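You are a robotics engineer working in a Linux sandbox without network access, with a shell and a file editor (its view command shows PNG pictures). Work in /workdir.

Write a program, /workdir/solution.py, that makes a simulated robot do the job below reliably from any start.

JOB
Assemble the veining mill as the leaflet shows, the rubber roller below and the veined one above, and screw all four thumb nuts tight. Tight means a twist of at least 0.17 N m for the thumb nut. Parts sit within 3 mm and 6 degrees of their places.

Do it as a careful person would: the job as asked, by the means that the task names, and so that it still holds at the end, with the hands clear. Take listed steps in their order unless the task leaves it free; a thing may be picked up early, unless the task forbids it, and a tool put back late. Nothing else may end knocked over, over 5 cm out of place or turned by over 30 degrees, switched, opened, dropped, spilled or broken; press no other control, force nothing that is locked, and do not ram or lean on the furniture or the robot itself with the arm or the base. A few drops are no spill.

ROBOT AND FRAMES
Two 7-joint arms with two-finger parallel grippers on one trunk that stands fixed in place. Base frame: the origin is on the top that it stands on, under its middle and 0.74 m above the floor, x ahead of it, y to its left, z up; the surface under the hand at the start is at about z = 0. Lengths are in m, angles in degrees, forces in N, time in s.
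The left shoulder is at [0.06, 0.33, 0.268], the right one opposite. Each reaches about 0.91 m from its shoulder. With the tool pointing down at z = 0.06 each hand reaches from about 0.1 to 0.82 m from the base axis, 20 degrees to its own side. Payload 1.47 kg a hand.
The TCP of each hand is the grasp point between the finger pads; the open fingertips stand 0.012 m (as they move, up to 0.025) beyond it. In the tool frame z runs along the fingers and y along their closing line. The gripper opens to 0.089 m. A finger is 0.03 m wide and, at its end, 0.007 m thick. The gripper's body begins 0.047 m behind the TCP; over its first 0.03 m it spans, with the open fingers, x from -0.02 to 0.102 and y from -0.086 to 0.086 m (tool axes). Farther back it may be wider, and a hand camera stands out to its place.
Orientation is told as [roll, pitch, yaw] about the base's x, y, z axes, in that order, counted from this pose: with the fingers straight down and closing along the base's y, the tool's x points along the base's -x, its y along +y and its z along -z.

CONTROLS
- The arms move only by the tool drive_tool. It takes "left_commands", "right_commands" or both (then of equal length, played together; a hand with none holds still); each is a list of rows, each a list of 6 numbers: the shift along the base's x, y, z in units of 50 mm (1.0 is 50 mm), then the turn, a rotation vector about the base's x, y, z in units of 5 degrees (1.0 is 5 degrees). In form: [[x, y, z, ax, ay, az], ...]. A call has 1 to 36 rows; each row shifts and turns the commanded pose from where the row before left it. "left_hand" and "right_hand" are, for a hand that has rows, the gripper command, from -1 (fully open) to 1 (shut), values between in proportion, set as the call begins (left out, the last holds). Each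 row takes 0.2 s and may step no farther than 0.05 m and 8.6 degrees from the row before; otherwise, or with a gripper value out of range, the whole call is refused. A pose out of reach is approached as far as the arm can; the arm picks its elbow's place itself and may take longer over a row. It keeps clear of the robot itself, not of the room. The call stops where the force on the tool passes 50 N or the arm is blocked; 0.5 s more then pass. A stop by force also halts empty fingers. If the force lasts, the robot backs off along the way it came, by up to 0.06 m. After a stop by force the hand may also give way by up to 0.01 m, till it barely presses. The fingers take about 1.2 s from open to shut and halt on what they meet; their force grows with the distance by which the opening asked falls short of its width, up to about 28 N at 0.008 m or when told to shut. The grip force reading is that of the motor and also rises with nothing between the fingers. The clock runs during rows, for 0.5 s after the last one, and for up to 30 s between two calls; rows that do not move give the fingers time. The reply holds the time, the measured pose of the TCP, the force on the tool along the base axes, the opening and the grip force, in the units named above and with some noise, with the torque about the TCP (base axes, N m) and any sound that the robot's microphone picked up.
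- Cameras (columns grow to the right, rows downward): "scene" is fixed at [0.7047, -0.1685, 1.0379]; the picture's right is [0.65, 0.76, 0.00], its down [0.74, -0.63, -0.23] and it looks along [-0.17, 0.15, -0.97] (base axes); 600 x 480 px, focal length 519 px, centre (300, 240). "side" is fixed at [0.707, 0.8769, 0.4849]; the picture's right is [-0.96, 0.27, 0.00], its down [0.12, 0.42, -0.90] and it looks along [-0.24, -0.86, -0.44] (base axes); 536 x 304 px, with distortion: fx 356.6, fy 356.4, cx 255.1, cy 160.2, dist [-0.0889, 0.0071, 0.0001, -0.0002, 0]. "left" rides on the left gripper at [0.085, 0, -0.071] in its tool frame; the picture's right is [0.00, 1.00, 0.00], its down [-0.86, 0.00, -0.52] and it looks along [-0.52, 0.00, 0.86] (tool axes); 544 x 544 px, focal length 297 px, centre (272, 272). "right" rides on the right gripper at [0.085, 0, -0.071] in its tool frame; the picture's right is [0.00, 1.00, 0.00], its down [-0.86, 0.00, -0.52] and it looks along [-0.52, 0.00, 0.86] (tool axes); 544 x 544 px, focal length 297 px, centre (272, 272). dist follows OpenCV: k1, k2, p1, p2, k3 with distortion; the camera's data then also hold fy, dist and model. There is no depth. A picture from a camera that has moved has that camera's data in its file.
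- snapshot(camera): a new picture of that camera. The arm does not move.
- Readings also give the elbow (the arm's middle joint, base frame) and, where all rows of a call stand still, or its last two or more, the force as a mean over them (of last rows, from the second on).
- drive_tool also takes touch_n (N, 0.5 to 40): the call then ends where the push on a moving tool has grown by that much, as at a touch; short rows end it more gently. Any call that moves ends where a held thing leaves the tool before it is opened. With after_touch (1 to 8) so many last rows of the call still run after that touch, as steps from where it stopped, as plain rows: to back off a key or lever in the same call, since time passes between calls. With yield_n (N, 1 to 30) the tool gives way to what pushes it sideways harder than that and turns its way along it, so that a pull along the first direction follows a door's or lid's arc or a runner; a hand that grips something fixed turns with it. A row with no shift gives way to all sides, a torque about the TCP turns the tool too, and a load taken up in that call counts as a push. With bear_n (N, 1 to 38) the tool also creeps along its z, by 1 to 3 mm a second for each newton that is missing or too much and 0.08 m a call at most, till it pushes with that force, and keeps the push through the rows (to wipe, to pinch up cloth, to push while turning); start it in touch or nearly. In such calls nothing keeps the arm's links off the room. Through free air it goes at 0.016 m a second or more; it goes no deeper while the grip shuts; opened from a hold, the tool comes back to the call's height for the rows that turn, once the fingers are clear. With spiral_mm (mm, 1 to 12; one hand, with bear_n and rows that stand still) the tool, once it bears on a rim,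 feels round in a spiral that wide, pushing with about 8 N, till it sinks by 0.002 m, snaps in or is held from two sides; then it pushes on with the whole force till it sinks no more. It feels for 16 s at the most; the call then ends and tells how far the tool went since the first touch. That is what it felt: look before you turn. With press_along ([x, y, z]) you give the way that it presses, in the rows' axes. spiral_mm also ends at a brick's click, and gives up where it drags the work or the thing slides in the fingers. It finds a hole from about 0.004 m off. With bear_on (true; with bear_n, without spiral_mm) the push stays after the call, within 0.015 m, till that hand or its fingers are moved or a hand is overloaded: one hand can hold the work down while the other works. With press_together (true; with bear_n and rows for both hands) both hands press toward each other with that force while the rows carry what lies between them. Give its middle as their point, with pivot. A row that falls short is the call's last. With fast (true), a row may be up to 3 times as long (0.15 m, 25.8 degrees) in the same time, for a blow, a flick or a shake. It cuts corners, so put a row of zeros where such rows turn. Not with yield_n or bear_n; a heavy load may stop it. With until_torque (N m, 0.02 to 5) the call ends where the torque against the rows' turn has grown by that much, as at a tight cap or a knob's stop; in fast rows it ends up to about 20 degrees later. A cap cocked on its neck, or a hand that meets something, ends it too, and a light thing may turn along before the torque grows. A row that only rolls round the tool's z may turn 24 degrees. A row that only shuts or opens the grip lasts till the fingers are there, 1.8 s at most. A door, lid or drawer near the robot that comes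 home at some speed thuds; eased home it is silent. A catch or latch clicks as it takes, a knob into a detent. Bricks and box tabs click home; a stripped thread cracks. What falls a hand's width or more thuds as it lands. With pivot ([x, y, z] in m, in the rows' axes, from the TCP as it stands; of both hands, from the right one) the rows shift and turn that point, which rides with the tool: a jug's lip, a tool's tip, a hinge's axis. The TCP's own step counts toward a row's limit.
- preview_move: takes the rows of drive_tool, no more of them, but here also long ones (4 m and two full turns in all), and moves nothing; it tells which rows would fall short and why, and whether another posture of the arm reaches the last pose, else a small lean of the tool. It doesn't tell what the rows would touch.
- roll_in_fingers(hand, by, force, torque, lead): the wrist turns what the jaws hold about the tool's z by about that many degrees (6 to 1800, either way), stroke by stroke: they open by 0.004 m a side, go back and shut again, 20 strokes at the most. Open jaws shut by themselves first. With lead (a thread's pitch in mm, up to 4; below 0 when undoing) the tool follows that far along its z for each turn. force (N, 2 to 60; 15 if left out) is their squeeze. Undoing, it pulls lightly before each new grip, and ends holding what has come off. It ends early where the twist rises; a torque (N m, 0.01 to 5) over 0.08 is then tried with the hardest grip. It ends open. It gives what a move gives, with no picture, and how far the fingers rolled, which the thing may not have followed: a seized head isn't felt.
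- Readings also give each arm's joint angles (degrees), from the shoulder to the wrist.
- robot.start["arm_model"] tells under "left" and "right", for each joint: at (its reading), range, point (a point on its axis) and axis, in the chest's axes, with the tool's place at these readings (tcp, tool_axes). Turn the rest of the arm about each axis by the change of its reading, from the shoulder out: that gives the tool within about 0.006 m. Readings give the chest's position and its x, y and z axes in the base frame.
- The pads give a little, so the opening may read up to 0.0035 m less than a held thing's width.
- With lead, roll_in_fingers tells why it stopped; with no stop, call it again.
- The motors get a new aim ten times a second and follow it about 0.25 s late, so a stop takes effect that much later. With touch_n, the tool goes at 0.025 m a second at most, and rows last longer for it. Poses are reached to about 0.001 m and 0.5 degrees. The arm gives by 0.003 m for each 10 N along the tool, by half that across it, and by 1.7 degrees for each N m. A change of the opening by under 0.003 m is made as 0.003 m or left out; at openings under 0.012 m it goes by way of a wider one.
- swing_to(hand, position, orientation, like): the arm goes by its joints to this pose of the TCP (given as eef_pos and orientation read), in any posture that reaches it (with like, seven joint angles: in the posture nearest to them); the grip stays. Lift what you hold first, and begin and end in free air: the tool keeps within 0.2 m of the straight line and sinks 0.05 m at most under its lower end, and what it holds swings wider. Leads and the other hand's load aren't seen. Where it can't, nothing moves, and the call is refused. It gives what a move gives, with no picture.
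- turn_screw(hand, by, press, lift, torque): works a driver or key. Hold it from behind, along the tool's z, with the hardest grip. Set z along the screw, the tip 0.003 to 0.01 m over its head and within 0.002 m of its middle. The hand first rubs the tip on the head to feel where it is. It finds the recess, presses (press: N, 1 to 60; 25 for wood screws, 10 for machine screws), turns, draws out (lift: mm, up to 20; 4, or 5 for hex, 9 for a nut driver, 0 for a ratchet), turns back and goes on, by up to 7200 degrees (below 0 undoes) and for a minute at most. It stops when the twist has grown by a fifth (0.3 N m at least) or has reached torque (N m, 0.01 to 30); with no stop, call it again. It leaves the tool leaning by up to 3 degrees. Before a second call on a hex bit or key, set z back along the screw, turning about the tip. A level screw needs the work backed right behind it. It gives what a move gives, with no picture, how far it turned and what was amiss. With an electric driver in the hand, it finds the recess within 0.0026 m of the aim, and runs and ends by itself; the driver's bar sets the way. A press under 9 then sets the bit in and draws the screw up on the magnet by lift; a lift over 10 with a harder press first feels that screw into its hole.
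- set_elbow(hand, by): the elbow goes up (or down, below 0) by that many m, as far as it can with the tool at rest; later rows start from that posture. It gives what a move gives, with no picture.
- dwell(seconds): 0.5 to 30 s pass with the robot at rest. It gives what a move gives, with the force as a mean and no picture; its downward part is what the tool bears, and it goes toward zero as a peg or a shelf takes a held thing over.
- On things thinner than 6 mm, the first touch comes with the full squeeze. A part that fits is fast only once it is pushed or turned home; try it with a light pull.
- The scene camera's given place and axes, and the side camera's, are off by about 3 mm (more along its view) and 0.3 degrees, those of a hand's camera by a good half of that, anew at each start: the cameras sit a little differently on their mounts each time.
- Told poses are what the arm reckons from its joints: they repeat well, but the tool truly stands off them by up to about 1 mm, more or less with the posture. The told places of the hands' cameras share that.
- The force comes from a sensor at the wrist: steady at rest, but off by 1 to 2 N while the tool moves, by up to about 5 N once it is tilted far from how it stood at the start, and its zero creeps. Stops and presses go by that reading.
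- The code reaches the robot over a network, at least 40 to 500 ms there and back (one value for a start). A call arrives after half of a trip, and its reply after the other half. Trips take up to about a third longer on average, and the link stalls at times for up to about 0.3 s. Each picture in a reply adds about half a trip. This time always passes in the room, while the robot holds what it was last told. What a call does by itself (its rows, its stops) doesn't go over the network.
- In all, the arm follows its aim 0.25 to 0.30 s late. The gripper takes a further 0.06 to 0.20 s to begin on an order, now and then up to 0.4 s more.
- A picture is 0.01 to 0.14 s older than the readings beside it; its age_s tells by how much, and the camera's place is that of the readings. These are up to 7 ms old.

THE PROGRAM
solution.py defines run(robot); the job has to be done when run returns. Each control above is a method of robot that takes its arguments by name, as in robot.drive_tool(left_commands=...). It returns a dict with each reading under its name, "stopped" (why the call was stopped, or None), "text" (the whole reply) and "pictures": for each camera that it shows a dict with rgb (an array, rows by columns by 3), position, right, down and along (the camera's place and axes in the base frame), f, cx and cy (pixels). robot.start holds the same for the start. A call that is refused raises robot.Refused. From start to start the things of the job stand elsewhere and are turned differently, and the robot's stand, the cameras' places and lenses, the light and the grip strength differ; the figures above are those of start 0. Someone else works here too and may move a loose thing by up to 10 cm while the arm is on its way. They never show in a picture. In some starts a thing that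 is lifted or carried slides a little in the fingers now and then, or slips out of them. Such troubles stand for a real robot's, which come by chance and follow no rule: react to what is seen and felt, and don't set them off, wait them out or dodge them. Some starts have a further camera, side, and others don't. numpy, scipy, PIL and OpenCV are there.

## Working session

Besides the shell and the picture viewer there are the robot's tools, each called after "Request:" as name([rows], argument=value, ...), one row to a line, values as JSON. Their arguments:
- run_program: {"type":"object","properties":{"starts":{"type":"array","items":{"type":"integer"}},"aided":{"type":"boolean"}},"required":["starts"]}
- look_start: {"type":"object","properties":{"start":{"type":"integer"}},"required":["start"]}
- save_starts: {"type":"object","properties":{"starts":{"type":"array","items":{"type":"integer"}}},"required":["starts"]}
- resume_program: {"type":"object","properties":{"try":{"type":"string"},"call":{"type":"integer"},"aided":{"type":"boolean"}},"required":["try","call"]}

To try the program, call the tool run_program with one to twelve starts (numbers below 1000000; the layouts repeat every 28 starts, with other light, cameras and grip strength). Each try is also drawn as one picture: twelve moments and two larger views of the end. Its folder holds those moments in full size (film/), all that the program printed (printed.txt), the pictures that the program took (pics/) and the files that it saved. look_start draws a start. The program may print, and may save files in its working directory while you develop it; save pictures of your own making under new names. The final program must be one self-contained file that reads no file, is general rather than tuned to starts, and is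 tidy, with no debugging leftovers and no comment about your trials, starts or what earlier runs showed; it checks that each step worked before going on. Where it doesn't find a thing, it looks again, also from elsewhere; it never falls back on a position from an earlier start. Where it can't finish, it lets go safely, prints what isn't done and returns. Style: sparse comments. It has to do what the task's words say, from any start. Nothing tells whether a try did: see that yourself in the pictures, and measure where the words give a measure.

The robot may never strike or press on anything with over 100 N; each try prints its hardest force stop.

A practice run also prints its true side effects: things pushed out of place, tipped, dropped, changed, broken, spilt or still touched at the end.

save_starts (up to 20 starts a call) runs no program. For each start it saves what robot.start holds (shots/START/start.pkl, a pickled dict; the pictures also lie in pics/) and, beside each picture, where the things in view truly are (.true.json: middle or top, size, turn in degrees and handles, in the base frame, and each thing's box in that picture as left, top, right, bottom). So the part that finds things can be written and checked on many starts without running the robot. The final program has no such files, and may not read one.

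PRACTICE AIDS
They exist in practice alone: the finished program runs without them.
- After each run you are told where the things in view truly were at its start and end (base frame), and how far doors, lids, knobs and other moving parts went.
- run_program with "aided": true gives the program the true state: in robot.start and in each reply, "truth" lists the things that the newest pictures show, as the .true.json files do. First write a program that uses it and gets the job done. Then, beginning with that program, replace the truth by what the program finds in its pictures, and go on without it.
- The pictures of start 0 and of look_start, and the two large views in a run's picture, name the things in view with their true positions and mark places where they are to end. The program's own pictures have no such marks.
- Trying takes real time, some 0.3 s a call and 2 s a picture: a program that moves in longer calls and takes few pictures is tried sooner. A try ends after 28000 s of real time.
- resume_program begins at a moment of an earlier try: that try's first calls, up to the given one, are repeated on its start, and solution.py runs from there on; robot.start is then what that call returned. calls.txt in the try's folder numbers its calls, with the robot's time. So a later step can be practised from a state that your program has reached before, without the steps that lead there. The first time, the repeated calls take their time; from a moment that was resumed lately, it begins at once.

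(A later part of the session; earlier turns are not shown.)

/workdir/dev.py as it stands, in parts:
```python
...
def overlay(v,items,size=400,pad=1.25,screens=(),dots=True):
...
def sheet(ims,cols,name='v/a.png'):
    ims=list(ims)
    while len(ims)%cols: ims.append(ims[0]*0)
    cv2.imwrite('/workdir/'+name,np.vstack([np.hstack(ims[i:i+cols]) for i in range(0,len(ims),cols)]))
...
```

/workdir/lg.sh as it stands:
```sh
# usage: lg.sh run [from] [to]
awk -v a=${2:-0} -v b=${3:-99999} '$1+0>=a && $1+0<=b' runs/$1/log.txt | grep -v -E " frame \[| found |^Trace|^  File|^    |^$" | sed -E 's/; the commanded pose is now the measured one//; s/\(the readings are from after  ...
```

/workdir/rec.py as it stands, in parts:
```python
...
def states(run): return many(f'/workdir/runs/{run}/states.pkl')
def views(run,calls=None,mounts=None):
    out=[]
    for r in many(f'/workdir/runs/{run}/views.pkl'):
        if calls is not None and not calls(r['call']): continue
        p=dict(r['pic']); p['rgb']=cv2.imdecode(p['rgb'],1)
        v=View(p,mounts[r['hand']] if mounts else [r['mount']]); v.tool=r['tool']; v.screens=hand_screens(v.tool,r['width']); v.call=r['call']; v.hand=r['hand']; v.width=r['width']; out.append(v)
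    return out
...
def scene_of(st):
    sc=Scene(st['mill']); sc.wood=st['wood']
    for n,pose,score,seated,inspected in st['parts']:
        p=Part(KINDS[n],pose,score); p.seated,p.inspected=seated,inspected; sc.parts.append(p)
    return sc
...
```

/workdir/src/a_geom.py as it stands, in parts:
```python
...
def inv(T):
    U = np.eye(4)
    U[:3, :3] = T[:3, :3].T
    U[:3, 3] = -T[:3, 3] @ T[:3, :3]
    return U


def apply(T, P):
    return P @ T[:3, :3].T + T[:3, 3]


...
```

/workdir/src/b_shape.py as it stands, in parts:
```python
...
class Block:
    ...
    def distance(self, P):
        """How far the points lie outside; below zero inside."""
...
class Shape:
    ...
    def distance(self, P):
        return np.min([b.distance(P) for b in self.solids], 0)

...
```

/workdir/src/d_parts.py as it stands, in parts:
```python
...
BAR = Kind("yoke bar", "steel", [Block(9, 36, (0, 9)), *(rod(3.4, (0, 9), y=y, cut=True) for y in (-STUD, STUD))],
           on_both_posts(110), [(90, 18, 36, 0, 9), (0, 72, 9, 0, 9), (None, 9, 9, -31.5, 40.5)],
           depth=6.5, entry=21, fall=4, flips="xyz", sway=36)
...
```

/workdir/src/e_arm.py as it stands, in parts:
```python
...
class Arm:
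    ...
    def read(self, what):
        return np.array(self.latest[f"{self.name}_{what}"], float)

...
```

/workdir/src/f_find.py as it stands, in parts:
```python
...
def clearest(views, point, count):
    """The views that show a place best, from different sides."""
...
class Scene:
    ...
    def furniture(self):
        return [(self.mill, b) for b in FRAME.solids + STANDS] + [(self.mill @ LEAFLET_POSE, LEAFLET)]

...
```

```bash
cd /workdir; cat src/a_geom.py src/b_shape.py src/c_view.py; cat devtail.py; cat rec.py; cat final.py
```

```text
"""Assembles the veining mill: finds the parts with the hand cameras, fits them by touch and tightens the nuts."""
import collections
import contextlib
import functools
import itertools

import cv2
import numpy as np
from scipy import ndimage
from scipy.spatial import ConvexHull
from scipy.spatial.transform import Rotation

MM = 0.001
X, Y, Z = np.eye(3)


# ---------------------------------------------------------------- poses (4 x 4 matrices)

def unit(v):
    return v / (np.linalg.norm(v, axis=-1, keepdims=True) + 1e-12)


def shift(*xyz):
    T = np.eye(4)
    T[:3, 3] = np.ravel(xyz)
    return T


def lift(T, height):
    return shift(0, 0, height) @ T


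def turn(axis, degrees):
    return twist(np.r_[0, 0, 0, np.asarray(axis) * np.radians(degrees)])


def twist(v):
    T = shift(v[:3])
    T[:3, :3] = cv2.Rodrigues(np.asarray(v[3:], float))[0]
    return T


def untwist(T):
    return np.r_[T[:3, 3], Rotation.from_matrix(T[:3, :3]).as_rotvec()]


def inv(T):
    U = np.eye(4)
    U[:3, :3] = T[:3, :3].T
    U[:3, 3] = -T[:3, 3] @ T[:3, :3]
    return U


def apply(T, P):
    return P @ T[:3, :3].T + T[:3, 3]


def about(point, T):
    return shift(point) @ T @ shift(-np.asarray(point))


def angle(a, b):
    return np.degrees(np.arccos(np.clip(unit(a) @ unit(b), -1, 1)))


def align(a, b):
    """The smallest turn that takes direction a to direction b."""
    axis = np.cross(a, b)
    if np.linalg.norm(axis) < 1e-9:
        axis = np.cross(a, X if abs(a[0]) < 0.9 else Y)
    return turn(unit(axis), angle(a, b))


def heading(v):
    return np.degrees(np.arctan2(v[1], v[0]))


def apart(A, B):
    """Distance and angle between two poses."""
    d = untwist(inv(A) @ B)
    return np.linalg.norm(d[:3]), np.degrees(np.linalg.norm(d[3:]))


def between(A, B, share):
    T = twist(np.r_[0, 0, 0, untwist(B @ inv(A))[3:] * share]) @ A
    T[:3, 3] = A[:3, 3] + share * (B[:3, 3] - A[:3, 3])
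    return T


# ---------------------------------------------------------------- shapes (sizes in mm)

class Block:
    """A box, or with an axis the cylinder that fills it; a size is a range or a half width."""

    def __init__(self, x, y, z, axis=None, cut=False):
        self.lo, self.hi = np.array([(-s, s) if np.isscalar(s) else s for s in (x, y, z)], float).T * MM
        self.mid, self.half = (self.lo + self.hi) / 2, (self.hi - self.lo) / 2
        self.axis, self.cut = axis, cut
        if axis is not None:
            self.along, self.u, self.v = np.roll(np.eye(3), -axis, 0)
            self.radius, self.length = self.half @ self.u, self.half @ self.along

    def distance(self, P):
        """How far the points lie outside; below zero inside."""
        d = np.abs(P - self.mid)
        if self.axis is None:
            out = np.moveaxis(d - self.half, -1, 0)
        else:
            out = np.array([d @ self.along - self.length, np.hypot(d @ self.u, d @ self.v) - self.radius])
        return np.sqrt((np.maximum(out, 0) ** 2).sum(0)) + np.minimum(out.max(0), 0)

    def skin(self, step):
        """Points all over the surface."""
        if self.axis is None:
            P = lattice(*(np.linspace(-h, h, int(np.ceil(2 * h / step)) + 1) for h in self.half))
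            return self.mid + P[(np.abs(P) >= self.half - 1e-9).any(1)]
        ring = self.ring(max(8, round(2 * np.pi * self.radius / step)))
        rings = [(self.radius, s) for s in np.linspace(-self.length, self.length, int(np.ceil(2 * self.length / step)) + 1)]
        rings += [(r, s * self.length) for r in np.arange(self.radius - step, 0, -step) for s in (-1, 1)]
        return np.vstack([self.mid + r * ring + s * self.along for r, s in rings])

    def ring(self, n):
        a = (np.arange(n)[:, None] + 0.5) * 2 * np.pi / n
        return np.cos(a) * self.u + np.sin(a) * self.v

    def corners(self):
        if self.axis is None:
            return self.mid + self.half * lattice((-1, 1), (-1, 1), (-1, 1))
        return np.vstack([self.mid + self.radius * self.ring(20) + s * self.length * self.along for s in (-1, 1)])

    def edges(self, step):
        """Points and tangents wherever this block may give the shape an edge."""
        if self.axis is None:
            for a, u, v in (np.roll(np.eye(3), k, 0) for k in range(3)):
                for i, j in itertools.product((-1, 1), repeat=2):
                    yield line(self.mid + self.half * (i * u + j * v), a, self.half @ a, step)
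            return
        ring = self.ring(max(10, round(2 * np.pi * self.radius / step)))
        for s in (-1, 1):
            yield self.mid + self.radius * ring + s * self.length * self.along, np.cross(self.along, ring)
            if self.cut:
                yield line(self.mid + s * self.radius * self.u, self.along, self.length, step)


def lattice(*axes):
    return np.stack(np.meshgrid(*axes, indexing="ij"), -1).reshape(-1, len(axes))


def line(mid, along, half, step):
    n = max(1, round(2 * half / step))
    return mid + ((np.arange(n)[:, None] + 0.5) * 2 / n - 1) * half * along, np.tile(along, (n, 1))


class Shape:
    def __init__(self, blocks, step=2.0, cell=0.5):
        self.blocks, self.step, self.cell = blocks, step * MM, cell * MM
        self.solids = [b for b in blocks if not b.cut]
        self.hull = np.vstack([b.corners() for b in self.solids])
        self.lo, self.hi = np.min([b.lo for b in self.solids], 0), np.max([b.hi for b in self.solids], 0)
        self.mid, self.reach = (self.lo + self.hi) / 2, np.linalg.norm(self.hi - self.lo) / 2
        self.grid = None
        skin = np.vstack([b.skin(max(2 * self.step, self.reach / 12)) for b in self.solids])
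        self.skin = skin[self.holds(skin - 0.002 * (skin - self.mid))]
        P, T = (np.vstack(a) for a in zip(*(e for b in blocks for e in b.edges(self.step))))
        u = unit(np.cross(T, np.eye(3)[np.abs(T).argmin(1)]))
        a = (np.arange(16)[:, None, None] + 0.5) * np.pi / 8
        round_about = np.cos(a) * u + np.sin(a) * np.cross(T, u)
        free = ~self.holds(P + 0.2 * MM * round_about)
        count = free.sum(0)
        crease = (np.abs(count - 12) <= 1) | (np.abs(count - 4) <= 1)
        self.points, self.tangents, self.convex = P[crease], T[crease], count[crease] > 8
        self.outward = unit((round_about * free[..., None]).sum(0))[crease]

    def holds(self, P):
        inside = np.zeros(P.shape[:-1], bool)
        for b in self.blocks:
            inside = inside & (b.distance(P) > 0) if b.cut else inside | (b.distance(P) <= 0)
        return inside

    def distance(self, P):
        return np.min([b.distance(P) for b in self.solids], 0)

    def hides(self, P, eye):
        """Whether the shape lies between these points and the eye."""
        if self.grid is None:
            axes = [np.arange(a - 0.5 * self.cell, b + 1.5 * self.cell, self.cell) for a, b in zip(self.lo, self.hi)]
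            self.grid = self.holds(lattice(*axes)).reshape([len(a) for a in axes])
        way = unit(eye - P).astype(np.float32)
        steps = np.cumsum(np.minimum(1.2 ** np.arange(60), 0.07 * self.reach / self.cell)).astype(np.float32)
        steps = steps[steps < 2 * self.reach / self.cell]
        at = ((P - self.lo) / self.cell + 1).astype(np.float32)
        index = [np.clip((at[:, k, None] + way[:, k, None] * steps).astype(int), 0, n - 1)
                 for k, n in enumerate(self.grid.shape)]
        return self.grid[tuple(index)].any(1)

    def outline(self, eye):
        """The edges seen from the eye: points, tangents, outward normals and which of them are contours."""
        sight = unit(eye - self.points)
        facing = (sight * self.outward).sum(1)
        aside = np.abs((sight * np.cross(self.tangents, self.outward)).sum(1))
        seen = np.where(self.convex, facing + aside > 0.02, facing - aside > 0.15)
        found = [(self.points[seen], self.tangents[seen], self.outward[seen], (facing < aside)[seen])]
        for b in self.solids:
            if b.axis is not None:
                d = (eye - b.mid) * (1 - b.along)
                c = min(1.0, b.radius / np.linalg.norm(d))
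                for s in (-1, 1):
                    n = c * unit(d) + s * np.sqrt(1 - c * c) * np.cross(b.along, unit(d))
                    P, T = line(b.mid + b.radius * n, b.along, b.length, self.step)
                    found.append((P, T, np.tile(n, (len(P), 1)), np.ones(len(P), bool)))
        P, T, N, contour = (np.concatenate(a) for a in zip(*found))
        seen = ~self.hides(P + N * self.cell, eye)
        return P[seen], T[seen], N[seen], contour[seen]


# ---------------------------------------------------------------- pictures and edge fitting

class View:
    """A picture with its camera. mount is a one-item list: the hand camera's measured offset from its told place."""

    def __init__(self, picture, mount, screens=()):
        self.rgb, self.f = np.ascontiguousarray(picture["rgb"]), picture["f"]
        self.centre = np.array([picture["cx"], picture["cy"]]) - 0.5
        if "dist" in picture:
            K = np.array([[self.f, 0, self.centre[0]], [0, picture.get("fy", self.f), self.centre[1]], [0, 0, 1]])
            self.rgb = cv2.undistort(self.rgb, K, np.array(picture["dist"], float), None, K * [[1], [self.f / K[1, 1]], [1]])
            self.centre[1] *= self.f / K[1, 1]
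        self.told = shift(picture["position"])
        axes = np.array([picture[k] for k in ("right", "down", "along")]).T
        self.told[:3, :3] = Rotation.from_matrix(axes).as_matrix()
        self.mount, self.screens = mount, list(screens)
        self.size = np.array(self.rgb.shape[1::-1])
        logs = np.log(cv2.GaussianBlur(self.rgb.astype(np.float32), (0, 0), 0.6) + 25)
        self.tones = cv2.transform(logs, np.array([[0.3, 0.5, 0.2], [0.7, -0.7, 0], [0.35, 0.35, -0.7]], np.float32))

    @property
    def pose(self):
        return self.told @ self.mount[0]

    @property
    def eye(self):
        return self.pose[:3, 3]

    def project(self, P):
        C = apply(inv(self.pose), P)
        return self.centre + self.f * C[..., :2] / np.maximum(C[..., 2:], 1e-3)

    def rays(self, uv):
        d = (np.asarray(uv) - self.centre) / self.f
        return np.concatenate([d, np.ones(d.shape[:-1] + (1,))], -1) @ self.pose[:3, :3].T

    def ground(self, uv, z):
        d = self.rays(uv)
        return self.eye + d * ((z - self.eye[2]) / np.minimum(d[..., 2:], -1e-3))

    def sees(self, P, screens=(), border=4):
        """Whether the points are in the picture and behind none of the screens, each a pose and a block."""
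        uv = self.project(P)
        seen = ((uv > border) & (uv < self.size - 1 - border)).all(-1)
        screens = self.screens + list(screens)
        if not screens or not seen.any():
            return seen
        poses, mid, half = (np.array(a) for a in zip(*((T, b.mid, b.half) for T, b in screens)))
        eye, start = (np.einsum("k...i,kij->k...j", Q - poses[:, None, :3, 3], poses[:, :3, :3]) - mid[:, None]
                      for Q in (self.eye[None], P.mean(0, keepdims=True)))
        near = crosses(start, eye, half[:, None] + np.linalg.norm(P - P.mean(0), axis=1).max())[:, 0]
        for k in np.flatnonzero(near):
            seen &= ~crosses(apply(inv(poses[k]), P) - mid[k], eye[k], half[k])
        return seen


def crosses(start, end, half):
    """Whether lines pass through a box about the origin."""
    way = end - start + 1e-12
    a, b = (-half - start) / way, (half - start) / way
    enter, leave = np.minimum(a, b).max(-1), np.maximum(a, b).min(-1)
    return (enter < leave) & (enter < 1) & (leave > 0.004)


def sample(image, uv):
    uv = uv.astype(np.float32)
    return cv2.remap(image, uv[..., 0], uv[..., 1], cv2.INTER_LINEAR, borderMode=cv2.BORDER_REPLICATE)


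class Edges:
    """The brightness and colour steps that a view shows across the edges of a shape at a pose."""

    def __init__(self, view, shape, pose, reach, screens=()):
        P, T, N, contour = shape.outline(apply(inv(pose), view.eye))
        P, T, N = apply(pose, P), T @ pose[:3, :3].T, N @ pose[:3, :3].T
        plane = np.cross(T, unit(P - view.eye))
        keep = view.sees(P, screens) & (np.linalg.norm(plane, axis=1) > 0.25)
        self.count = keep.sum()
        if not self.count:
            return
        P, N, plane = P[keep], N[keep], plane[keep]
        self.weight = np.linalg.norm(plane, axis=1) * np.where(contour[keep], 1.0, 0.6)
        self.points, self.contour = P, contour[keep]
        plane *= np.where((plane * N).sum(1, keepdims=True) < 0, -1, 1)
        camera = view.pose
        C, local = apply(inv(camera), P), plane @ camera[:3, :3]
        self.uv, self.normal = view.project(P), unit(local[:, :2])
        local *= (view.f / C[:, 2] / np.linalg.norm(local[:, :2], axis=1))[:, None]
        pull = local @ camera[:3, :3].T
        self.by_pose = np.hstack([pull, np.cross(P - apply(pose, shape.mid), pull)])
        self.by_mount = -np.hstack([local, np.cross(C, local)])
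        offsets = np.arange(-2 * reach - 3, 2 * reach + 4) / 2
        uv = self.uv[:, None] + offsets[:, None] * self.normal[:, None]
        side = self.normal[:, None, ::-1] * (1, -1) * 1.2
        rows = [sample(view.tones, uv + s * side) for s in (-1, 0, 1)]
        mean = sum(rows) / 3
        step = np.linalg.norm(mean[:, 2:] - mean[:, :-2], axis=2)
        askew = np.linalg.norm(rows[2] - rows[0], axis=2)[:, 1:-1] / 2.4
        before, here, after = step[:, :-2], step[:, 1:-1], step[:, 2:]
        peak = (here > before) & (here >= after)
        self.offsets = offsets[2:-2] + 0.25 * np.where(peak, (after - before) / (2 * here - before - after + 1e-9), 0)
        clean = np.maximum(here - 1.2 * askew[:, 1:-1], 0)
        self.strength = peak * clean ** 2 / (clean ** 2 + 0.035 ** 2) * (0.6 + 0.4 * clean / (clean + 0.1))

    def match(self, moved, sigma):
        """For edges that have moved by so many pixels: where the steps draw them, and how firmly."""
        w = self.strength * np.exp(-0.5 * ((self.offsets - moved[:, None]) / sigma) ** 2)
        total = w.sum(1)
        return (w * self.offsets).sum(1) / (total + 1e-9), total / (total + 0.25) * self.weight, w.max(1)


def fit(shape, pose, views, reaches=(6, 3, 2), slack=(0.02, 0.5), screens=(), axes=np.eye(3), mount_slack=None):
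    """Moves the pose till the shape's edges lie on those in the views; returns it with a score from 0 to 1.

    slack says how far the pose may be off (m and rad, in all or along each of the axes).
    With mount_slack the camera's offset on the hand is measured as well.
    """
    slack = np.r_[slack[0] * np.ones(3), slack[1] * np.ones(3)]
    if mount_slack:
        slack = np.r_[slack, np.repeat(mount_slack, 3)]
    gone, doubt = np.zeros(len(slack)), np.diag(slack ** -2)
    for k in (slice(0, 3), slice(3, 6)):
        doubt[k, k] = axes @ doubt[k, k] @ axes.T
    for reach in reaches:
        sets = [e for e in (Edges(v, shape, pose, reach, screens) for v in views) if e.count]
        if sum(e.count for e in sets) < 8:
            return pose, 0.0
        if mount_slack:
            gone[6:] = untwist(views[0].mount[0])
        slopes = [np.hstack([e.by_pose, e.by_mount])[:, :len(slack)] for e in sets]
        J, step = np.vstack(slopes), np.zeros(len(slack))
        for sigma in np.maximum(reach * np.array([0.6, 0.5, 0.4, 0.33, 0.3]), 0.6):
            aim, w, _ = (np.concatenate(a) for a in zip(*(e.match(s @ step, sigma) for e, s in zip(sets, slopes))))
            w = w / (2 * sigma) ** 2
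            step = np.linalg.solve(J.T @ (J * w[:, None]) + doubt, J.T @ (w * aim) - doubt @ gone)
        gone += step
        pose = about(apply(pose, shape.mid), twist(step[:6])) @ pose
        if mount_slack:
            views[0].mount[0] = views[0].mount[0] @ twist(step[6:])
    return pose, support(sets, np.concatenate([e.match(s @ step, 0.9)[2] for e, s in zip(sets, slopes)]))


def support(sets, matches):
    """The mean of how well the edges match in all, and of how well they do in the worst direction."""
    weights, across = np.concatenate([e.weight for e in sets]), unit(np.vstack([e.by_pose[:, :3] for e in sets]))
    mean, spare = np.average(matches, weights=weights), 0.01 * weights.sum() * np.eye(3)
    found, wanted = (across.T @ (across * w[:, None]) for w in (weights * matches, weights))
    return (mean + np.linalg.eigvals(np.linalg.solve(wanted + spare, found + mean * spare)).real.min()) / 2


import pickle, traceback, time
np.set_printoptions(precision=4,suppress=True,linewidth=200)
def pp(T): return np.r_[T[:3,3]*1e3,Rotation.from_matrix(T[:3,:3]).as_euler('xyz',degrees=True)].round(1).tolist()
LOG=dict(n=0,calls=0,job=None,f=None,pics=[])
def log(*a,view=None,items=()):
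    if LOG['f'] is None: LOG['f']=open('log.txt','w')
    tag=''
    if view is not None:
        LOG['n']+=1; tag=f"<o{LOG['n']:03d}>"; im=cv2.resize(view.rgb[:,:,::-1].copy(),None,fx=2,fy=2,interpolation=cv2.INTER_CUBIC)
        for p in items:
            P=apply(p.pose,p.kind.shape.outline(apply(inv(p.pose),view.eye))[0]); P=P[view.sees(P,LOG['job'].scene.screens(p.pose,p.kind))] if len(P) else P
            for q in view.project(P)*2+0.5: cv2.circle(im,(int(q[0]*8),int(q[1]*8)),6,(255,0,255),-1,cv2.LINE_AA,3)
        c=np.clip(view.project(items[0].centre)*2,220,868).astype(int)
        cv2.imwrite(f"o{LOG['n']:03d}.jpg",im[c[1]-220:c[1]+220,c[0]-220:c[0]+220])
    print(f"{LOG['calls']:4d} {LOG['job'].latest.get('clock',0):6.1f}",*a,tag,file=LOG['f'],flush=True)
_call,_look=Arm.call,Arm.look
def call(self,control,**k):
    LOG['calls']+=1; r=_call(self,control,**k)
    if 'sound' in r['text'] or 'thud' in r['text'] or 'crack' in r['text']: log('SOUND',[l for l in r['text'].split('\n') if 'sound' in l or 'thud' in l or 'crack' in l])
    if r['stopped'] and 'as much as was asked' not in r['stopped'] and 'twist' not in r['stopped']: log('STOP',r['stopped'])
    return r
def look(self):
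    v=_look(self); p=dict(self.latest['pictures'][self.name]); p['rgb']=cv2.imencode('.png',p['rgb'])[1]
    with open('views.pkl','ab') as f: pickle.dump(dict(call=LOG['calls'],hand=self.name,pic=p,tool=v.tool,width=self.width,mount=self.mount[0],truth=self.latest.get('truth')),f)
    return v
Arm.call,Arm.look=call,look
_st=Arm.straighten
def _straighten(self):
    n=LOG['calls']; _st(self)
    if LOG['calls']>n: log('STOP straightened',self.name,self.read('joint angles').tolist())
Arm.straighten=_straighten
import warnings; warnings.filterwarnings('ignore','Gimbal')
def state(job):
    return dict(mill=job.scene.mill,wood=job.scene.wood,parts=[(p.kind.name,p.pose,p.score,p.seated,p.inspected) for p in job.scene.parts],arms={a.name:(a.mount[0],a.mill,a.in_hand,a.aim,a in job.parked) for a in job.arms},calls=LOG['calls'])
_install=Job.install
def install(self,kind,seat):
    with open('states.pkl','ab') as f: pickle.dump(state(self),f)
    log('=====',kind.name,(seat[:3,3]*1e3).round()); return _install(self,kind,seat)
Job.install=install
def restore(robot,folder,call):
    states=[]
    with open(f'/workdir/runs/{folder}/states.pkl','rb') as f:
        while True:
            try: states.append(pickle.load(f))
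            except EOFError: break
    st=[s for s in states if s['calls']<=call][-1]
    robot.start['pictures']={n:robot.snapshot(camera=n)['pictures'][n] for n in('left','right')}
    job=LOG['job']=Job(robot); LOG['calls']=call+2
    job.scene=Scene(st['mill']); job.scene.wood=st['wood']; kinds={k.name:k for k in LEAFLET_ORDER}
    for n,pose,score,seated,inspected in st['parts']:
        p=Part(kinds[n],pose,score); p.seated,p.inspected=seated,inspected; job.scene.parts.append(p)
    for a in job.arms:
        a.mount[0],a.mill,a.in_hand,_,parked=st['arms'][a.name]
        if parked: job.parked.add(a)
    job.surveys=1
    return job
def carry_on(job):
    for kind in LEAFLET_ORDER:
        for seat in kind.seats[sum(p.seated and p.kind is kind for p in job.scene.parts):]: job.install(kind,seat)
    for a in job.arms: job.park(a)
def main(robot):
    job=LOG['job']=Job(robot)
    try: job.assemble()
    finally: job.withdraw(); print('undone',job.undone()); log('END',job.undone(),time.process_time())
def run(robot):
    try: main(robot)
    except SystemExit: pass
    except Exception: log(traceback.format_exc()); print(traceback.format_exc()[-300:])
exec(open('/workdir/dev.py').read())
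def pp(T): return np.r_[T[:3,3]*1e3,Rotation.from_matrix(T[:3,:3]).as_euler('xyz',degrees=True)].round(1).tolist()
def many(path):
    out=[]
    with open(path,'rb') as f:
        while True:
            try: out.append(pickle.load(f))
            except EOFError: return out
def states(run): return many(f'/workdir/runs/{run}/states.pkl')
def views(run,calls=None,mounts=None):
    out=[]
    for r in many(f'/workdir/runs/{run}/views.pkl'):
        if calls is not None and not calls(r['call']): continue
        p=dict(r['pic']); p['rgb']=cv2.imdecode(p['rgb'],1)
        v=View(p,mounts[r['hand']] if mounts else [r['mount']]); v.tool=r['tool']; v.screens=hand_screens(v.tool,r['width']); v.call=r['call']; v.hand=r['hand']; v.width=r['width']; out.append(v)
    return out
KINDS={k.name:k for k in LEAFLET_ORDER}
def scene_of(st):
    sc=Scene(st['mill']); sc.wood=st['wood']
    for n,pose,score,seated,inspected in st['parts']:
        p=Part(KINDS[n],pose,score); p.seated,p.inspected=seated,inspected; sc.parts.append(p)
    return sc
def arms_of(s):
    class R: pass
    r=R(); r.start=pickle.load(open(f'/workdir/shots/{s}/start.pkl','rb')); l=dict(r.start)
    return [Arm(r,n,l) for n in('left','right')]
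import glob,re,ast
s=''.join(open(f).read() for f in sorted(glob.glob('/workdir/src/*.py')))
s=''.join(l for l in s.splitlines(True) if not re.match(r'\s*log\(',l))
t=ast.parse(s); open('/workdir/solution.py','w').write(s)
names=[n.id for n in ast.walk(t) if isinstance(n,ast.Name) and isinstance(n.ctx,ast.Load)]+[n.attr for n in ast.walk(t) if isinstance(n,ast.Attribute) and isinstance(n.ctx,ast.Load)]
for n in ast.walk(t):
    if isinstance(n,(ast.FunctionDef,ast.ClassDef)) and n.name not in names and not n.name.startswith('__') and n.name!='run': print('unused def',n.name)
    if isinstance(n,ast.Attribute) and isinstance(n.ctx,ast.Store) and n.attr not in names: print('unused attr',n.attr,n.lineno)
    if isinstance(n,ast.FunctionDef):
        st={m.id for m in ast.walk(n) if isinstance(m,ast.Name) and isinstance(m.ctx,ast.Store)}|{a.arg for a in n.args.args}
        ld={m.id for m in ast.walk(n) if isinstance(m,ast.Name) and isinstance(m.ctx,ast.Load)}
        if st-ld-{'_','self'}: print('unused local',n.name,st-ld)
for n in t.body:
    if isinstance(n,ast.Assign):
        for m in ast.walk(n):
            if isinstance(m,ast.Name) and isinstance(m.ctx,ast.Store) and m.id not in names: print('unused global',m.id)
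print('long',[i+1 for i,l in enumerate(s.split('\n')) if len(l)>140], 'lines',s.count('\n'), 'log' , re.findall(r'\b(?:pp|log)\(',s.replace('np.log(','')))
exec(s)
```

```bash
cd /workdir; cat dev.py; cat ev.py; cat tb.py; ls runs | tail -15; W=170 sh lg.sh 047_start169 | head -60
```

```text
import glob,json,pickle,time,sys,os
for f in sorted(glob.glob(os.environ.get('SRC','/workdir/src')+'/*.py')): exec(compile(open(f).read(),f,'exec'))
np.set_printoptions(precision=4,suppress=True,linewidth=170)
def loadpic(path):
    c=json.load(open(path.replace('.png','.json')))
    c['rgb']=cv2.imread(path)[:,:,::-1].copy(); return c
def overlay(v,items,size=400,pad=1.25,screens=(),dots=True):
    uv=np.vstack([v.project(apply(T,s.hull)) for s,T in items]); c=(uv.min(0)+uv.max(0))/2; h=max((uv.max(0)-uv.min(0)).max()/2*pad,15)
    k=size/(2*h); M=np.array([[k,0,size/2-k*c[0]],[0,k,size/2-k*c[1]]])
    im=cv2.warpAffine(v.rgb[:,:,::-1].copy(),M,(size,size),flags=cv2.INTER_CUBIC)
    for s,T in items:
        P,_,_,con=s.outline(apply(inv(T),v.eye)); P=apply(T,P); ok=v.sees(P,screens)
        if dots:
          for q,cn in zip(v.project(P[ok])*k+M[:,2],con[ok]): cv2.circle(im,(int(q[0]*8),int(q[1]*8)),8,(255,0,255) if cn else (0,255,0),-1,cv2.LINE_AA,3)
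    return im
def sheet(ims,cols,name='v/a.png'):
    ims=list(ims)
    while len(ims)%cols: ims.append(ims[0]*0)
    cv2.imwrite('/workdir/'+name,np.vstack([np.hstack(ims[i:i+cols]) for i in range(0,len(ims),cols)]))
def fit_dims(make,dims,pose,views,free=None,it=4,slack=(0.02,0.5),mount=None,screens=()):
    dims=dict(dims); free=free or list(dims)
    for k in range(it):
        sh=make(**dims); reach=[4,3,2,2,2,2][k]
        pose,sc=fit(sh,pose,views,(reach,2),slack,screens,mount)
        others=[make(**{**dims,n:dims[n]+1e-5}) for n in free]
        for o in others: o.grid=sh.grid
        Js=[];E=[]
        for v in views:
            e=Edges(v,sh,pose,reach,screens)
            if not e.count: continue
            cols=[]
            for o in others:
                P=apply(pose,o.outline(apply(inv(pose),v.eye))[0])
                j=((e.points[:,None]-P[None])**2).sum(2).argmin(1); d=P[j]-e.points; d[np.linalg.norm(d,axis=1)>1e-6]=0
                cols.append((d*e.by_pose[:,:3]).sum(1)/1e-5)
            Js.append(np.hstack([e.by_pose,e.by_mount*(mount is not None),np.array(cols).T])); E.append(e)
        J=np.vstack(Js); sl=np.r_[slack[0]*np.ones(3),slack[1]*np.ones(3),np.repeat(mount or (1e-6,1e-6),3),np.ones(len(free))*2]; st=np.zeros(len(sl))
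        for sigma in (reach*.6,reach*.5,reach*.4,reach*.3):
            aim,w,_=(np.concatenate(a) for a in zip(*(e.match(s@st,sigma) for e,s in zip(E,Js))))
            st=np.linalg.solve(J.T@(J*w[:,None])+np.diag(sl**-2.),J.T@(w*aim))
        pose=about(apply(pose,sh.mid),twist(st[:6]))@pose
        if mount: views[0].mount[0]=views[0].mount[0]@twist(st[6:12])
        for n,d in zip(free,st[12:]): dims[n]+=d
    print({k:round(float(v),2) for k,v in dims.items()},round(sc,3),pose[:3,3],Rotation.from_matrix(pose[:3,:3]).as_euler('xyz',degrees=True).round(2))
    return make(**dims),pose
def joint(make,dims,groups,free=None,reaches=(4,3,2,2),slack=(0.02,0.5),mount=(0.003,0.005),viewslack=None,quiet=False):
    """groups: list of [pose, views]; each group has its own pose, mounts are shared by identity; dims shared"""
    dims=dict(dims); free=list(dims) if free is None else free
    mounts=[]
    for g in groups:
        for v in g[1]:
            if not any(v.mount is m for m in mounts): mounts.append(v.mount)
    nd,ng,nm=len(free),len(groups),len(mounts); n=nd+6*ng+6*nm
    sl=np.r_[np.ones(nd)*2,np.tile(np.r_[slack[0]*np.ones(3),slack[1]*np.ones(3)],ng),np.tile(np.repeat(mount or (1e-7,1e-7),3),nm)]
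    for reach in reaches:
        sh=make(**dims); others=[make(**{**dims,k:dims[k]+1e-5}) for k in free]
        sh.hides(np.zeros((1,3)),np.ones(3))
        for o in others: o.grid=sh.grid
        E=[]
        for gi,(pose,views) in enumerate(groups):
            for v in views:
                e=Edges(v,sh,pose,reach)
                if not e.count: continue
                cols=[]; eye=apply(inv(pose),v.eye); loc=apply(inv(pose),e.points)
                from scipy.spatial import cKDTree
                for o in others:
                    P=o.points if not any(b.axis is not None for b in o.solids) else o.outline(eye)[0]
                    d=P[cKDTree(P).query(loc)[1]]-loc; d[np.linalg.norm(d,axis=1)>1e-6]=0
                    cols.append(((d@pose[:3,:3].T)*e.by_pose[:,:3]).sum(1)/1e-5)
                mi=[v.mount is m for m in mounts].index(True)
                idx=np.r_[np.arange(nd),nd+6*gi+np.arange(6),nd+6*ng+6*mi+np.arange(6)]
                E.append((e,np.hstack([np.array(cols).T.reshape(e.count,-1),e.by_pose,e.by_mount]),idx))
        gone=np.zeros(n)
        if mount: gone[nd+6*ng:]=np.concatenate([untwist(m[0]) for m in mounts])
        st=np.zeros(n)
        for sigma in np.maximum(reach*np.array([.6,.5,.4,.33,.3]),0.6):
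            H=np.diag(sl**-2.); b=-gone/sl**2
            for e,J,idx in E:
                aim,w,_=e.match(J@st[idx],sigma); w=w/(2*sigma)**2
                H[np.ix_(idx,idx)]+=J.T@(J*w[:,None]); b[idx]+=J.T@(w*aim)
            st=np.linalg.solve(H,b)
        sc=np.mean(np.concatenate([e.match(J@st[idx],0.9)[2] for e,J,idx in E]))
        for k,d in zip(free,st): dims[k]+=d
        for gi,g in enumerate(groups): g[0]=about(apply(g[0],sh.mid),twist(st[nd+6*gi:][:6]))@g[0]
        if mount:
            for mi,m in enumerate(mounts): m[0]=m[0]@twist(st[nd+6*ng+6*mi:][:6])
    print({k:round(float(v),2) for k,v in dims.items()},round(sc,3))
    return make(**dims),dims
def pp(T): return np.r_[T[:3,3]*1e3,Rotation.from_matrix(T[:3,:3]).as_euler('xyz',degrees=True)].round(2)
exec(open('/workdir/rec.py').read())
def truths(run,upto):
    T=[]
    for r in many(f'/workdir/runs/{run}/views.pkl'):
        if r['call']>upto or not r['truth']: continue
        L=r['truth']; L=L['things'] if isinstance(L,dict) else L
        for t in L:
            T=[u for u in T if not(u['name']==t['name'] and np.linalg.norm(np.subtract(u['centre'],t['centre']))<0.015)]+[t]
    return T
if __name__=='__main__':
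  for run in sys.argv[1:]:
    st=states(run)[0]; sc=scene_of(st); M={h:[st['arms'][h][0]] for h in('left','right')}
    V=views(run,lambda c:c<=st['calls'],M); sc.parts=[]; Tr=truths(run,st['calls']); t0=time.time(); msg=f'{run} truth {len(Tr)}: '
    for k in SEARCH_ORDER:
        C=sc.candidates(k,V); got=sc.find(k,V,len(k.seats))
        ranks=[int(np.argmin([np.linalg.norm((c-p.centre)[:2]) for c in C])) for p in got]
        if len(got)<len(k.seats): msg+=f' MISSING {k.name}'
        if ranks and max(ranks)>=len(k.seats): msg+=f' | {k.name} ranks {ranks}'
        for p in got:
            d=min([np.linalg.norm(p.centre-t['centre']) for t in Tr if t['name']==k.name],default=9)
            if p.score<0.38 or 0.0035<d<9 and (k is not NUT or d<0.02): msg+=f' | {k.name} {p.centre[:2].round(2)} s{p.score:.2f} t{p.tilt:.0f} {d*1e3:.0f}mm'
    print(msg,f'{time.time()-t0:.0f}s',flush=True)
exec(open("/workdir/rec.py").read())
import re
def log(*a,**k): pass
def cases():
    out=[]
    for d in sorted(glob.glob('runs/03[256]_*')+glob.glob('runs/04[1-9]_*')):
        for l in open(d+'/log.txt'):
            r=re.match(r' *(\d+) +\S+ inspect ([a-z ]+) \[(.*)\] (\d+) (\S+)',l)
            if r and int(r[4])>50 and float(r[5])>0.3: out.append((d[5:],int(r[1]),KINDS[r[2]],np.array(r[3].split(),float),int(r[4]),float(r[5])))
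    return out
def load(c):
    R,call,kind,centre,tilt,score=c
    st=[s for s in states(R) if s['calls']<=call]
    st=st[-1] if st else states(R)[0]; sc=scene_of(st)
    sc.parts=[p for p in sc.parts if p.seated or p.kind is not kind and np.linalg.norm(p.centre-centre)>0.02]
    return sc,views(R,lambda k:call-12<k<=call)[-3:]
if __name__=='__main__':
    C=cases(); tot=[]
    for i,c in enumerate(C):
        sc,V=load(c); kind,centre=c[2:4]; res=[]; t=time.time()
        for k in range(3):
            p=sc.search(kind,centre+0.33*kind.shape.reach*turn(Z,k*120+20)[:3,0],V)
            res.append(p.score if np.linalg.norm(p.centre-centre)<0.003 and abs(p.tilt-c[4])<10 else -p.score)
        print(c[0],c[1],kind.name,c[4],c[5],np.round(res,2),f'{(time.time()-t)/3:.1f}s',flush=True); tot+=res
    print('TOTAL',sys.argv[2:],np.mean(np.array(tot)>0.25))
046_start150
046_start153
046_start159
047_start162
047_start163
047_start164
047_start165
047_start166
047_start167
047_start168
047_start169
047_start170
047_start171
047_start172
047_start173
 41 70.3 calib right [424.4,20.5,9,-0,-0,90] [-1.7,-0.4,-1.6,0,0.1,0.1] 0.560292794093028 
 81 128.1 calib left [425.1,20.1,9,-0,-0,90] [2.6,1.7,-2.2,-0.1,-0,0.2] 0.4832665626477699 
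 81 128.1 ===== feed plate [ 0. -44. 14.] 
 81 128.1 plan feed plate True ('right',1,0.074,[630.5,-134.4,68.8,-180,5,27.5],[-0,-5,59.8,-180,5,-90],[474.1,20.1,82.3,-180,5,0]) 
 87 169.5 hover [-0.0002 0.001 -0. ] 0.0 0.53 <o001>
 89 176.3 gripped 0.0579 27.3 [0.3,0.1,0,-0.1,-0,0.1] [-0.3 -0.1 0.4] 
 89 176.3 legs [[430.2,-148.1,86.8,-180,5,0],[474.1,20.1,223.8,-180,5,0]] 
 96 190.6 in hand [-0,-0,0] [-0. -0.25 5.88] 0.4 <o002>
 97 193.0 lag [-0.3 0.1] 
 99 197.7 down False height 1.3 stop 0.0 [1.9 0.1] [2.3 0. ] [ 1.5 -1.2 4. ] 
 103 202.2 seated [0.2,-0.2,0.8,0.6,-0.2,-0] 0.73 <o003>
 103 202.2 ===== feed plate [ 0. 44. 14.] 
 103 202.2 plan feed plate True ('left',0.9,0.074,[350,263.4,68.8,180,-5,24.9],[0,5,59.8,-180,-5,-90],[376.1,20.1,82.3,-180,-5,0]) 
 109 213.0 hover [ 0.0003 -0.0008 -0. ] 0.2 0.44 <o004>
 111 219.8 gripped 0.0579 26.9 [0.1,0.2,-0.6,-0.1,0,0.2] [-0.2 0.2 0. ] 
 111 219.8 legs [[386.4,188.3,86.8,-180,-5,0],[376.1,20.1,223.8,-180,-5,0]] 
 118 231.1 in hand [0,-0,0] [0.01 0.22 0.66] 0.2 <o005>
 119 233.7 lag [-0.1 -0.2] 
 121 238.6 down True height 0.2 stop -0.0 [-0.2 -0.2] [-0.1 0. ] [-0.4 0. 0.2] 
 125 242.7 seated [0.2,-0.9,0.4,-1.6,-0.5,-0.1] 0.47 <o006>
 125 242.7 ===== bottom bearing [-58. 0. 14.] 
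 138 265.1 inspect bottom bearing [0.2779 0.266 0.0203] 23 0.56 
 138 265.1 plan bottom bearing True ('left',8.7,0.04,[619.2,334.3,50,-180,0,90.2],[-0,-0,41,-180,0,-90],[425.1,-37.9,97.9,-180,-0,0]) 
 143 284.8 hover [ 0. -0.0004 -0. ] 0.4 0.56 <o007>
 145 291.8 gripped 0.024 28.1 [-0.1,0.2,0.3,0,-0.2,-0.2] [0. 0.5 0.2] 
 145 291.8 legs [[548.6,171.7,82,-180,-0,0],[548.7,-131.3,82,-180,-0,0],[425.2,-131.4,82,-180,-0,0],[425.1,-37.9,205,-180,-0,0]] 
 154 311.3 in hand [-0,0,0] [0. 0.26 0.29] 0.58 <o008>
 155 313.8 lag [0.4 0.1] 
 157 320.8 down False height 34.4 stop 34.5 [0.2 0.1] [-0.1 0.1] [-0.1 0.4 -0.4] 
 161 324.9 seated [-0.1,-0.3,2.8,-0,-0.4,0.5] 0.6 <o009>
 161 324.9 ===== bottom bearing [58. 0. 14.] 
 161 324.9 plan bottom bearing False ('left',5.5,0.04,[280.6,279.8,45.1,161.5,23.4,38.8],[0,18.3,34.8,180,40,90],[417.7,233.4,43.8,180,40,46.4]) 
 166 340.6 hover [ 0.0006 0.0001 -0. ] 0.3 0.58 <o010>
 168 346.6 gripped 0.024 27.8 [0.8,0.1,0.8,0,-0.2,-0.1] [-0.3 0.5 -0.2] 
 168 346.6 legs [[417.7,233.4,71.9,180,40,46.4]] 
 173 353.9 in hand [0,0,-0] [-0. 0.2 -0.04] 0.12 <o011>
 174 358.1 stand True [0.1,-0.4,-0.4,0.2,-0.1,0] [-0.3 0.5 0.6] 
 187 381.6 inspect bottom bearing [0.4045 0.22 0.0222] 0 0.49 
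 187 381.6 plan bottom bearing True ('left',8.7,0.04,[404.5,220,50,180,-0,46.5],[0,0,41,180,0,90],[425.1,78.1,97.9,-180,-0,0]) 
 192 398.2 hover [ 0.0002 -0. 0. ] 0.2 0.6 <o012>
 194 404.5 gripped 0.024 27.9 [0.1,-0.1,0.4,-0.1,0,0.2] [-0.2 0.6 -0.2] 
 194 404.5 legs [[425.1,171.6,68,-180,-0,0],[425.1,78.1,205,-180,-0,0]] 
 201 415.4 in hand [0,0,0] [ 0. 0.3 -0. ] 0.36 <o013>
 202 417.9 lag [ 0.5 -0.2] 
 204 424.8 down False height 34.2 stop 34.5 [ 0.1 -0.1] [-0.3 0.1] [-0.4 0.2 -0.4] 
 208 428.9 seated [0.1,-0.1,-1.3,0.1,0.2,-0.2] 0.15 <o014>
 219 447.1 seated again [-0.3,0.6,1.1,-0.2,0.7,0] [0.41,0.41,0.41,0.31,0.36,-0.09,-0.11,-0.11,-0.25,-0.3,-0.3,-0.28,-0.29,-0.32,-0.31,-0.31,-0.3,-0.32,-0.3,-0.32,-0.28,-0
 219 447.1 ===== rubber roller [ 0. 0. 40.] 
 219 447.1 plan rubber roller True ('right',6.8,0.056,[534.8,-244.3,53.3,180,0.1,90.1],[0,-0,20.1,180,0,-0],[425.1,20.1,95.4,180,-0,90]) 
 225 461.3 hover [-0.0003 0.0001 -0. ] 0.0 0.5 <o016>
 227 468.1 gripped 0.04 26.9 [-0.1,-0.2,-0,-0,0.2,-0.2] [-0.1 0.6 0.9] 
 227 468.1 legs [[425.2,-191.4,109.1,180,-0,90],[425.1,20.1,204.1,180,-0,90]] 
 234 480.2 in hand [-0,0.1,-0] [-0.23 -0.29 0.29] 0.58 <o017>
 235 482.9 lag [0. 0.] 
 237 489.2 down False height 27.0 stop 26.8 [0. 0.] [0. 0.] [-0.2 0.3 -2.3] 
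 241 493.3 seated [0.1,0.5,0.7,0,-0.4,-0.2] 0.59 <o018>
 241 493.3 ===== middle bearing [-58. 0. 40.] 
 253 513.3 inspect middle bearing [0.2751 0.339 0.0255] 20 0.53 
 253 513.3 plan middle bearing True ('left',0.2,0.04,[523,379.4,63,180,-0,-25.4],[-0,-0,54,-180,0,-90],[425.1,-37.9,102.5,-180,-0,0]) 
 258 527.5 hover [ 0.0003 -0.0004 -0. ] 0.2 0.59 <o019>
```

```bash
cd /workdir; cat > t.py <<'EOF'
exec(open('rec.py').read())
run='047_start169'
st=states(run)[0]; sc=scene_of(st); M={h:[st['arms'][h][0]] for h in('left','right')}
V=views(run,lambda c:c<=st['calls'],M)
bars=[p for p in sc.parts if p.kind is BAR]
ims=[]
for p in bars:
    print(p.centre, p.score, p.tilt, apply(inv(sc.mill),p.centre), p.inspected)
    P=apply(p.pose,BAR.rough.skin)
    print([round(float(b.distance(apply(inv(T),P)).min())*1e3,1) for T,b in sc.furniture()[-7:]])
    for v in clearest(V,p.centre,4): ims.append(overlay(v,[(BAR.shape,p.pose)],300,2.0))
sheet(ims,4)
EOF
python t.py
```

```text
[0.5171 0.0486 0.0135] 0.5651066424649658 0.00011459347208369784 [ 0.0285 -0.092   0.0045] True
[32.3, 50.0, 320.7, 309.6, 209.6, 193.6, 215.6]
[ 0.2593 -0.1834  0.0328] 0.5588217403507479 57.74332908485355 [-0.2034  0.1659  0.0238] False
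[363.6, 306.7, 159.0, 259.9, 116.2, 236.1, -15.7]
```

View /workdir/v/a.png

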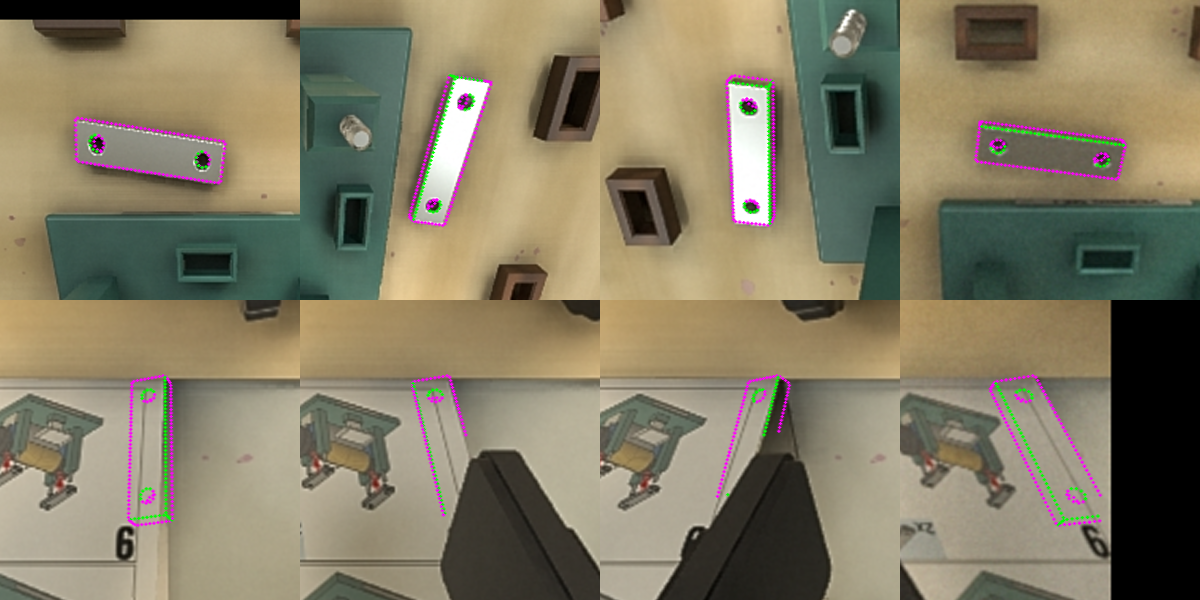

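```bash
cd /workdir; for d in runs/04[137]_* runs/03[256]_*; do awk -v d=$(basename $d) '/=====/{step=$4" "$5" "$6" "$7" "$8} /not where it was/{print d, $1, $2, step}' $d/log.txt; done | grep -v start166 | head -60; echo; W=170 sh lg.sh 047_start166 | grep -n -E "STOP|trouble|legs|plan|=====" | head -40
```

```text
043_start152 245 398.4 rubber roller [ 0. 0.
043_start157 87 136.8 feed plate [ 0. -44.
043_start158 186 317.8 rubber roller [ 0. 0.
043_start160 237 389.6 rubber roller [ 0. 0.
043_start161 209 354.1 rubber roller [ 0. 0.
047_start162 192 339.5 rubber roller [ 0. 0.
047_start164 200 356.9 rubber roller [ 0. 0.
047_start165 262 490.2 rubber roller [ 0. 0.
047_start168 225 453.9 rubber roller [ 0. 0.
047_start170 252 519.7 rubber roller [ 0. 0.
047_start173 172 324.0 rubber roller [ 0. 0.
032_start114 184 292.1 rubber roller [ 0. 0.
032_start129 87 149.1 feed plate [ 0. -44.
032_start130 200 317.7 rubber roller [ 0. 0.
032_start136 86 139.3 feed plate [ 0. -44.
035_start112 173 304.0 rubber roller [ 0. 0.
035_start116 465 804.0 thumb nut [-58. -26. 119.]
035_start117 165 315.2 rubber roller [ 0. 0.
035_start118 178 329.6 rubber roller [ 0. 0.
035_start121 186 296.2 rubber roller [ 0. 0.
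035_start124 136 259.7 feed plate [ 0. 44.
035_start124 <run_path>.Trouble: a     
036_start124 240 429.7 rubber roller [ 0. 0.
036_start128 143 229.7 bottom bearing [-58. 0. 14.]
036_start132 191 347.3 rubber roller [ 0. 0.
036_start137 152 275.0 bottom bearing [58. 0. 14.]
036_start137 215 398.6 rubber roller [ 0. 0.
036_start138 272 503.6 rubber roller [ 0. 0.

3: 81 109.4 ===== feed plate [ 0. -44. 14.] 
4: 81 109.4 plan feed plate True ('left',1,0.074,[621.5,-16.7,68.8,180,5,-52],[-0,-5,59.8,-180,5,-90],[474.2,20.3,82.3,-180,5,-0]) 
7: 88 153.4 legs [[555.6,20.2,100.8,-180,5,-0],[474.2,20.3,223.8,-180,5,-0]] 
12: 102 174.2 ===== feed plate [ 0. 44. 14.] 
13: 102 174.2 plan feed plate True ('left',1.1,0.074,[605,106.9,68.8,180,-5,-62.4],[0,5,59.8,-180,-5,-90],[376.2,20.3,82.3,-180,-5,-0]) 
15: 107 183.6 trouble the part is not where it was 
17: 179 334.0 plan feed plate True ('left',4,0.074,[581.2,107.5,47,179.4,29.7,-70.7],[-0,-14.5,59.6,180,-40,90],[380.3,194,68.6,180,-40,-70.4]) 
20: 186 367.2 legs [[380.3,194,114.6,180,-40,-70.4]] 
24: 205 396.6 plan feed plate True ('left',1.2,0.074,[385.5,186.3,68.8,-180,-5,-70.2],[0,5,59.8,-180,-5,-90],[376.2,20.3,82.3,-180,-5,-0]) 
27: 212 420.5 legs [[376.2,20.3,223.8,-180,-5,-0]] 
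28: 215 427.8 STOP stopped in row 3 (left hand): the force on the tool passed its limit at 50 N 
30: 215 427.8 trouble the arm was stopped on its way 
31: 215 427.8 legs [[384.8,186.8,224,180,-5,-70.4]] 
35: 234 455.4 plan feed plate True ('left',1.5,0.074,[388.9,174.6,67.5,180,0,109.5],[-0,-8,58.5,180,0,90],[373.2,20.3,81,-180,-0,-0]) 
38: 241 475.6 legs [[373.2,20.3,222.5,-180,-0,-0]] 
39: 244 482.7 STOP stopped in row 3 (left hand): the force on the tool passed its limit at 50 N 
41: 244 482.7 trouble the arm was stopped on its way 
42: 244 482.7 legs [[389,174.8,222.7,180,0,109.4]] 
46: 263 513.6 plan feed plate True ('left',1.9,0.074,[385.2,186.9,68.8,180,5,109.1],[0,5,59.8,180,5,90],[376.2,20.3,82.3,180,5,180]) 
49: 270 533.5 legs [[376.2,20.3,223.8,180,5,180]] 
50: 273 544.0 STOP stopped in row 3 (left hand): the force on the tool passed its limit at 50 N 
52: 273 544.0 trouble the arm was stopped on its way 
53: 273 544.0 legs [[385.1,187.5,224,-180,5,109.1]] 
57: 292 578.8 plan feed plate True ('left',4.6,0.074,[383.1,194.2,68.9,-180,-20,-71],[0,12.7,59.9,-180,-20,-90],[368.5,20.3,82.4,-180,-20,-0]) 
60: 299 603.4 legs [[368.5,20.3,223.9,-180,-20,-0]] 
61: 302 611.4 STOP stopped in row 3 (left hand): the force on the tool passed its limit at 50 N 
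63: 302 611.4 trouble the arm was stopped on its way 
64: 302 611.4 legs [[382.7,193.8,223.9,-180,-20,-70.9]] 
68: 321 640.3 plan feed plate True ('left',4.7,0.074,[382.8,194.8,68.9,180,20,109],[0,12.7,59.9,180,20,90],[368.5,20.3,82.4,180,20,180]) 
71: 328 662.3 legs [[368.5,20.3,223.9,180,20,180]] 
72: 331 672.1 STOP stopped in row 3 (left hand): the force on the tool passed its limit at 50 N 
74: 331 672.1 trouble the arm was stopped on its way 
75: 331 672.1 legs [[382.8,195.3,224.1,-180,20,109.2]] 
79: 350 705.7 plan feed plate True ('left',5.1,0.074,[389.9,174,71.7,180,-20,109.2],[-0,-9.4,62.7,180,-20,90],[371.8,20.3,85.2,-180,-20,-0]) 
82: 357 728.7 legs [[371.8,20.3,226.7,-180,-20,-0]] 
83: 360 735.8 STOP stopped in row 3 (left hand): the force on the tool passed its limit at 50 N 
85: 360 735.8 trouble the arm was stopped on its way 
86: 360 735.8 legs [[390.3,174.2,226.8,-180,-20,109.2]] 
90: 379 767.0 plan feed plate True ('left',5.2,0.074,[385.5,187.8,68.8,-180,-5,-70.8],[0,5,59.8,-180,-5,-90],[376.2,20.3,82.3,-180,-5,-0]) 
93: 386 793.3 legs [[376.2,20.3,223.8,-180,-5,-0]] 
```

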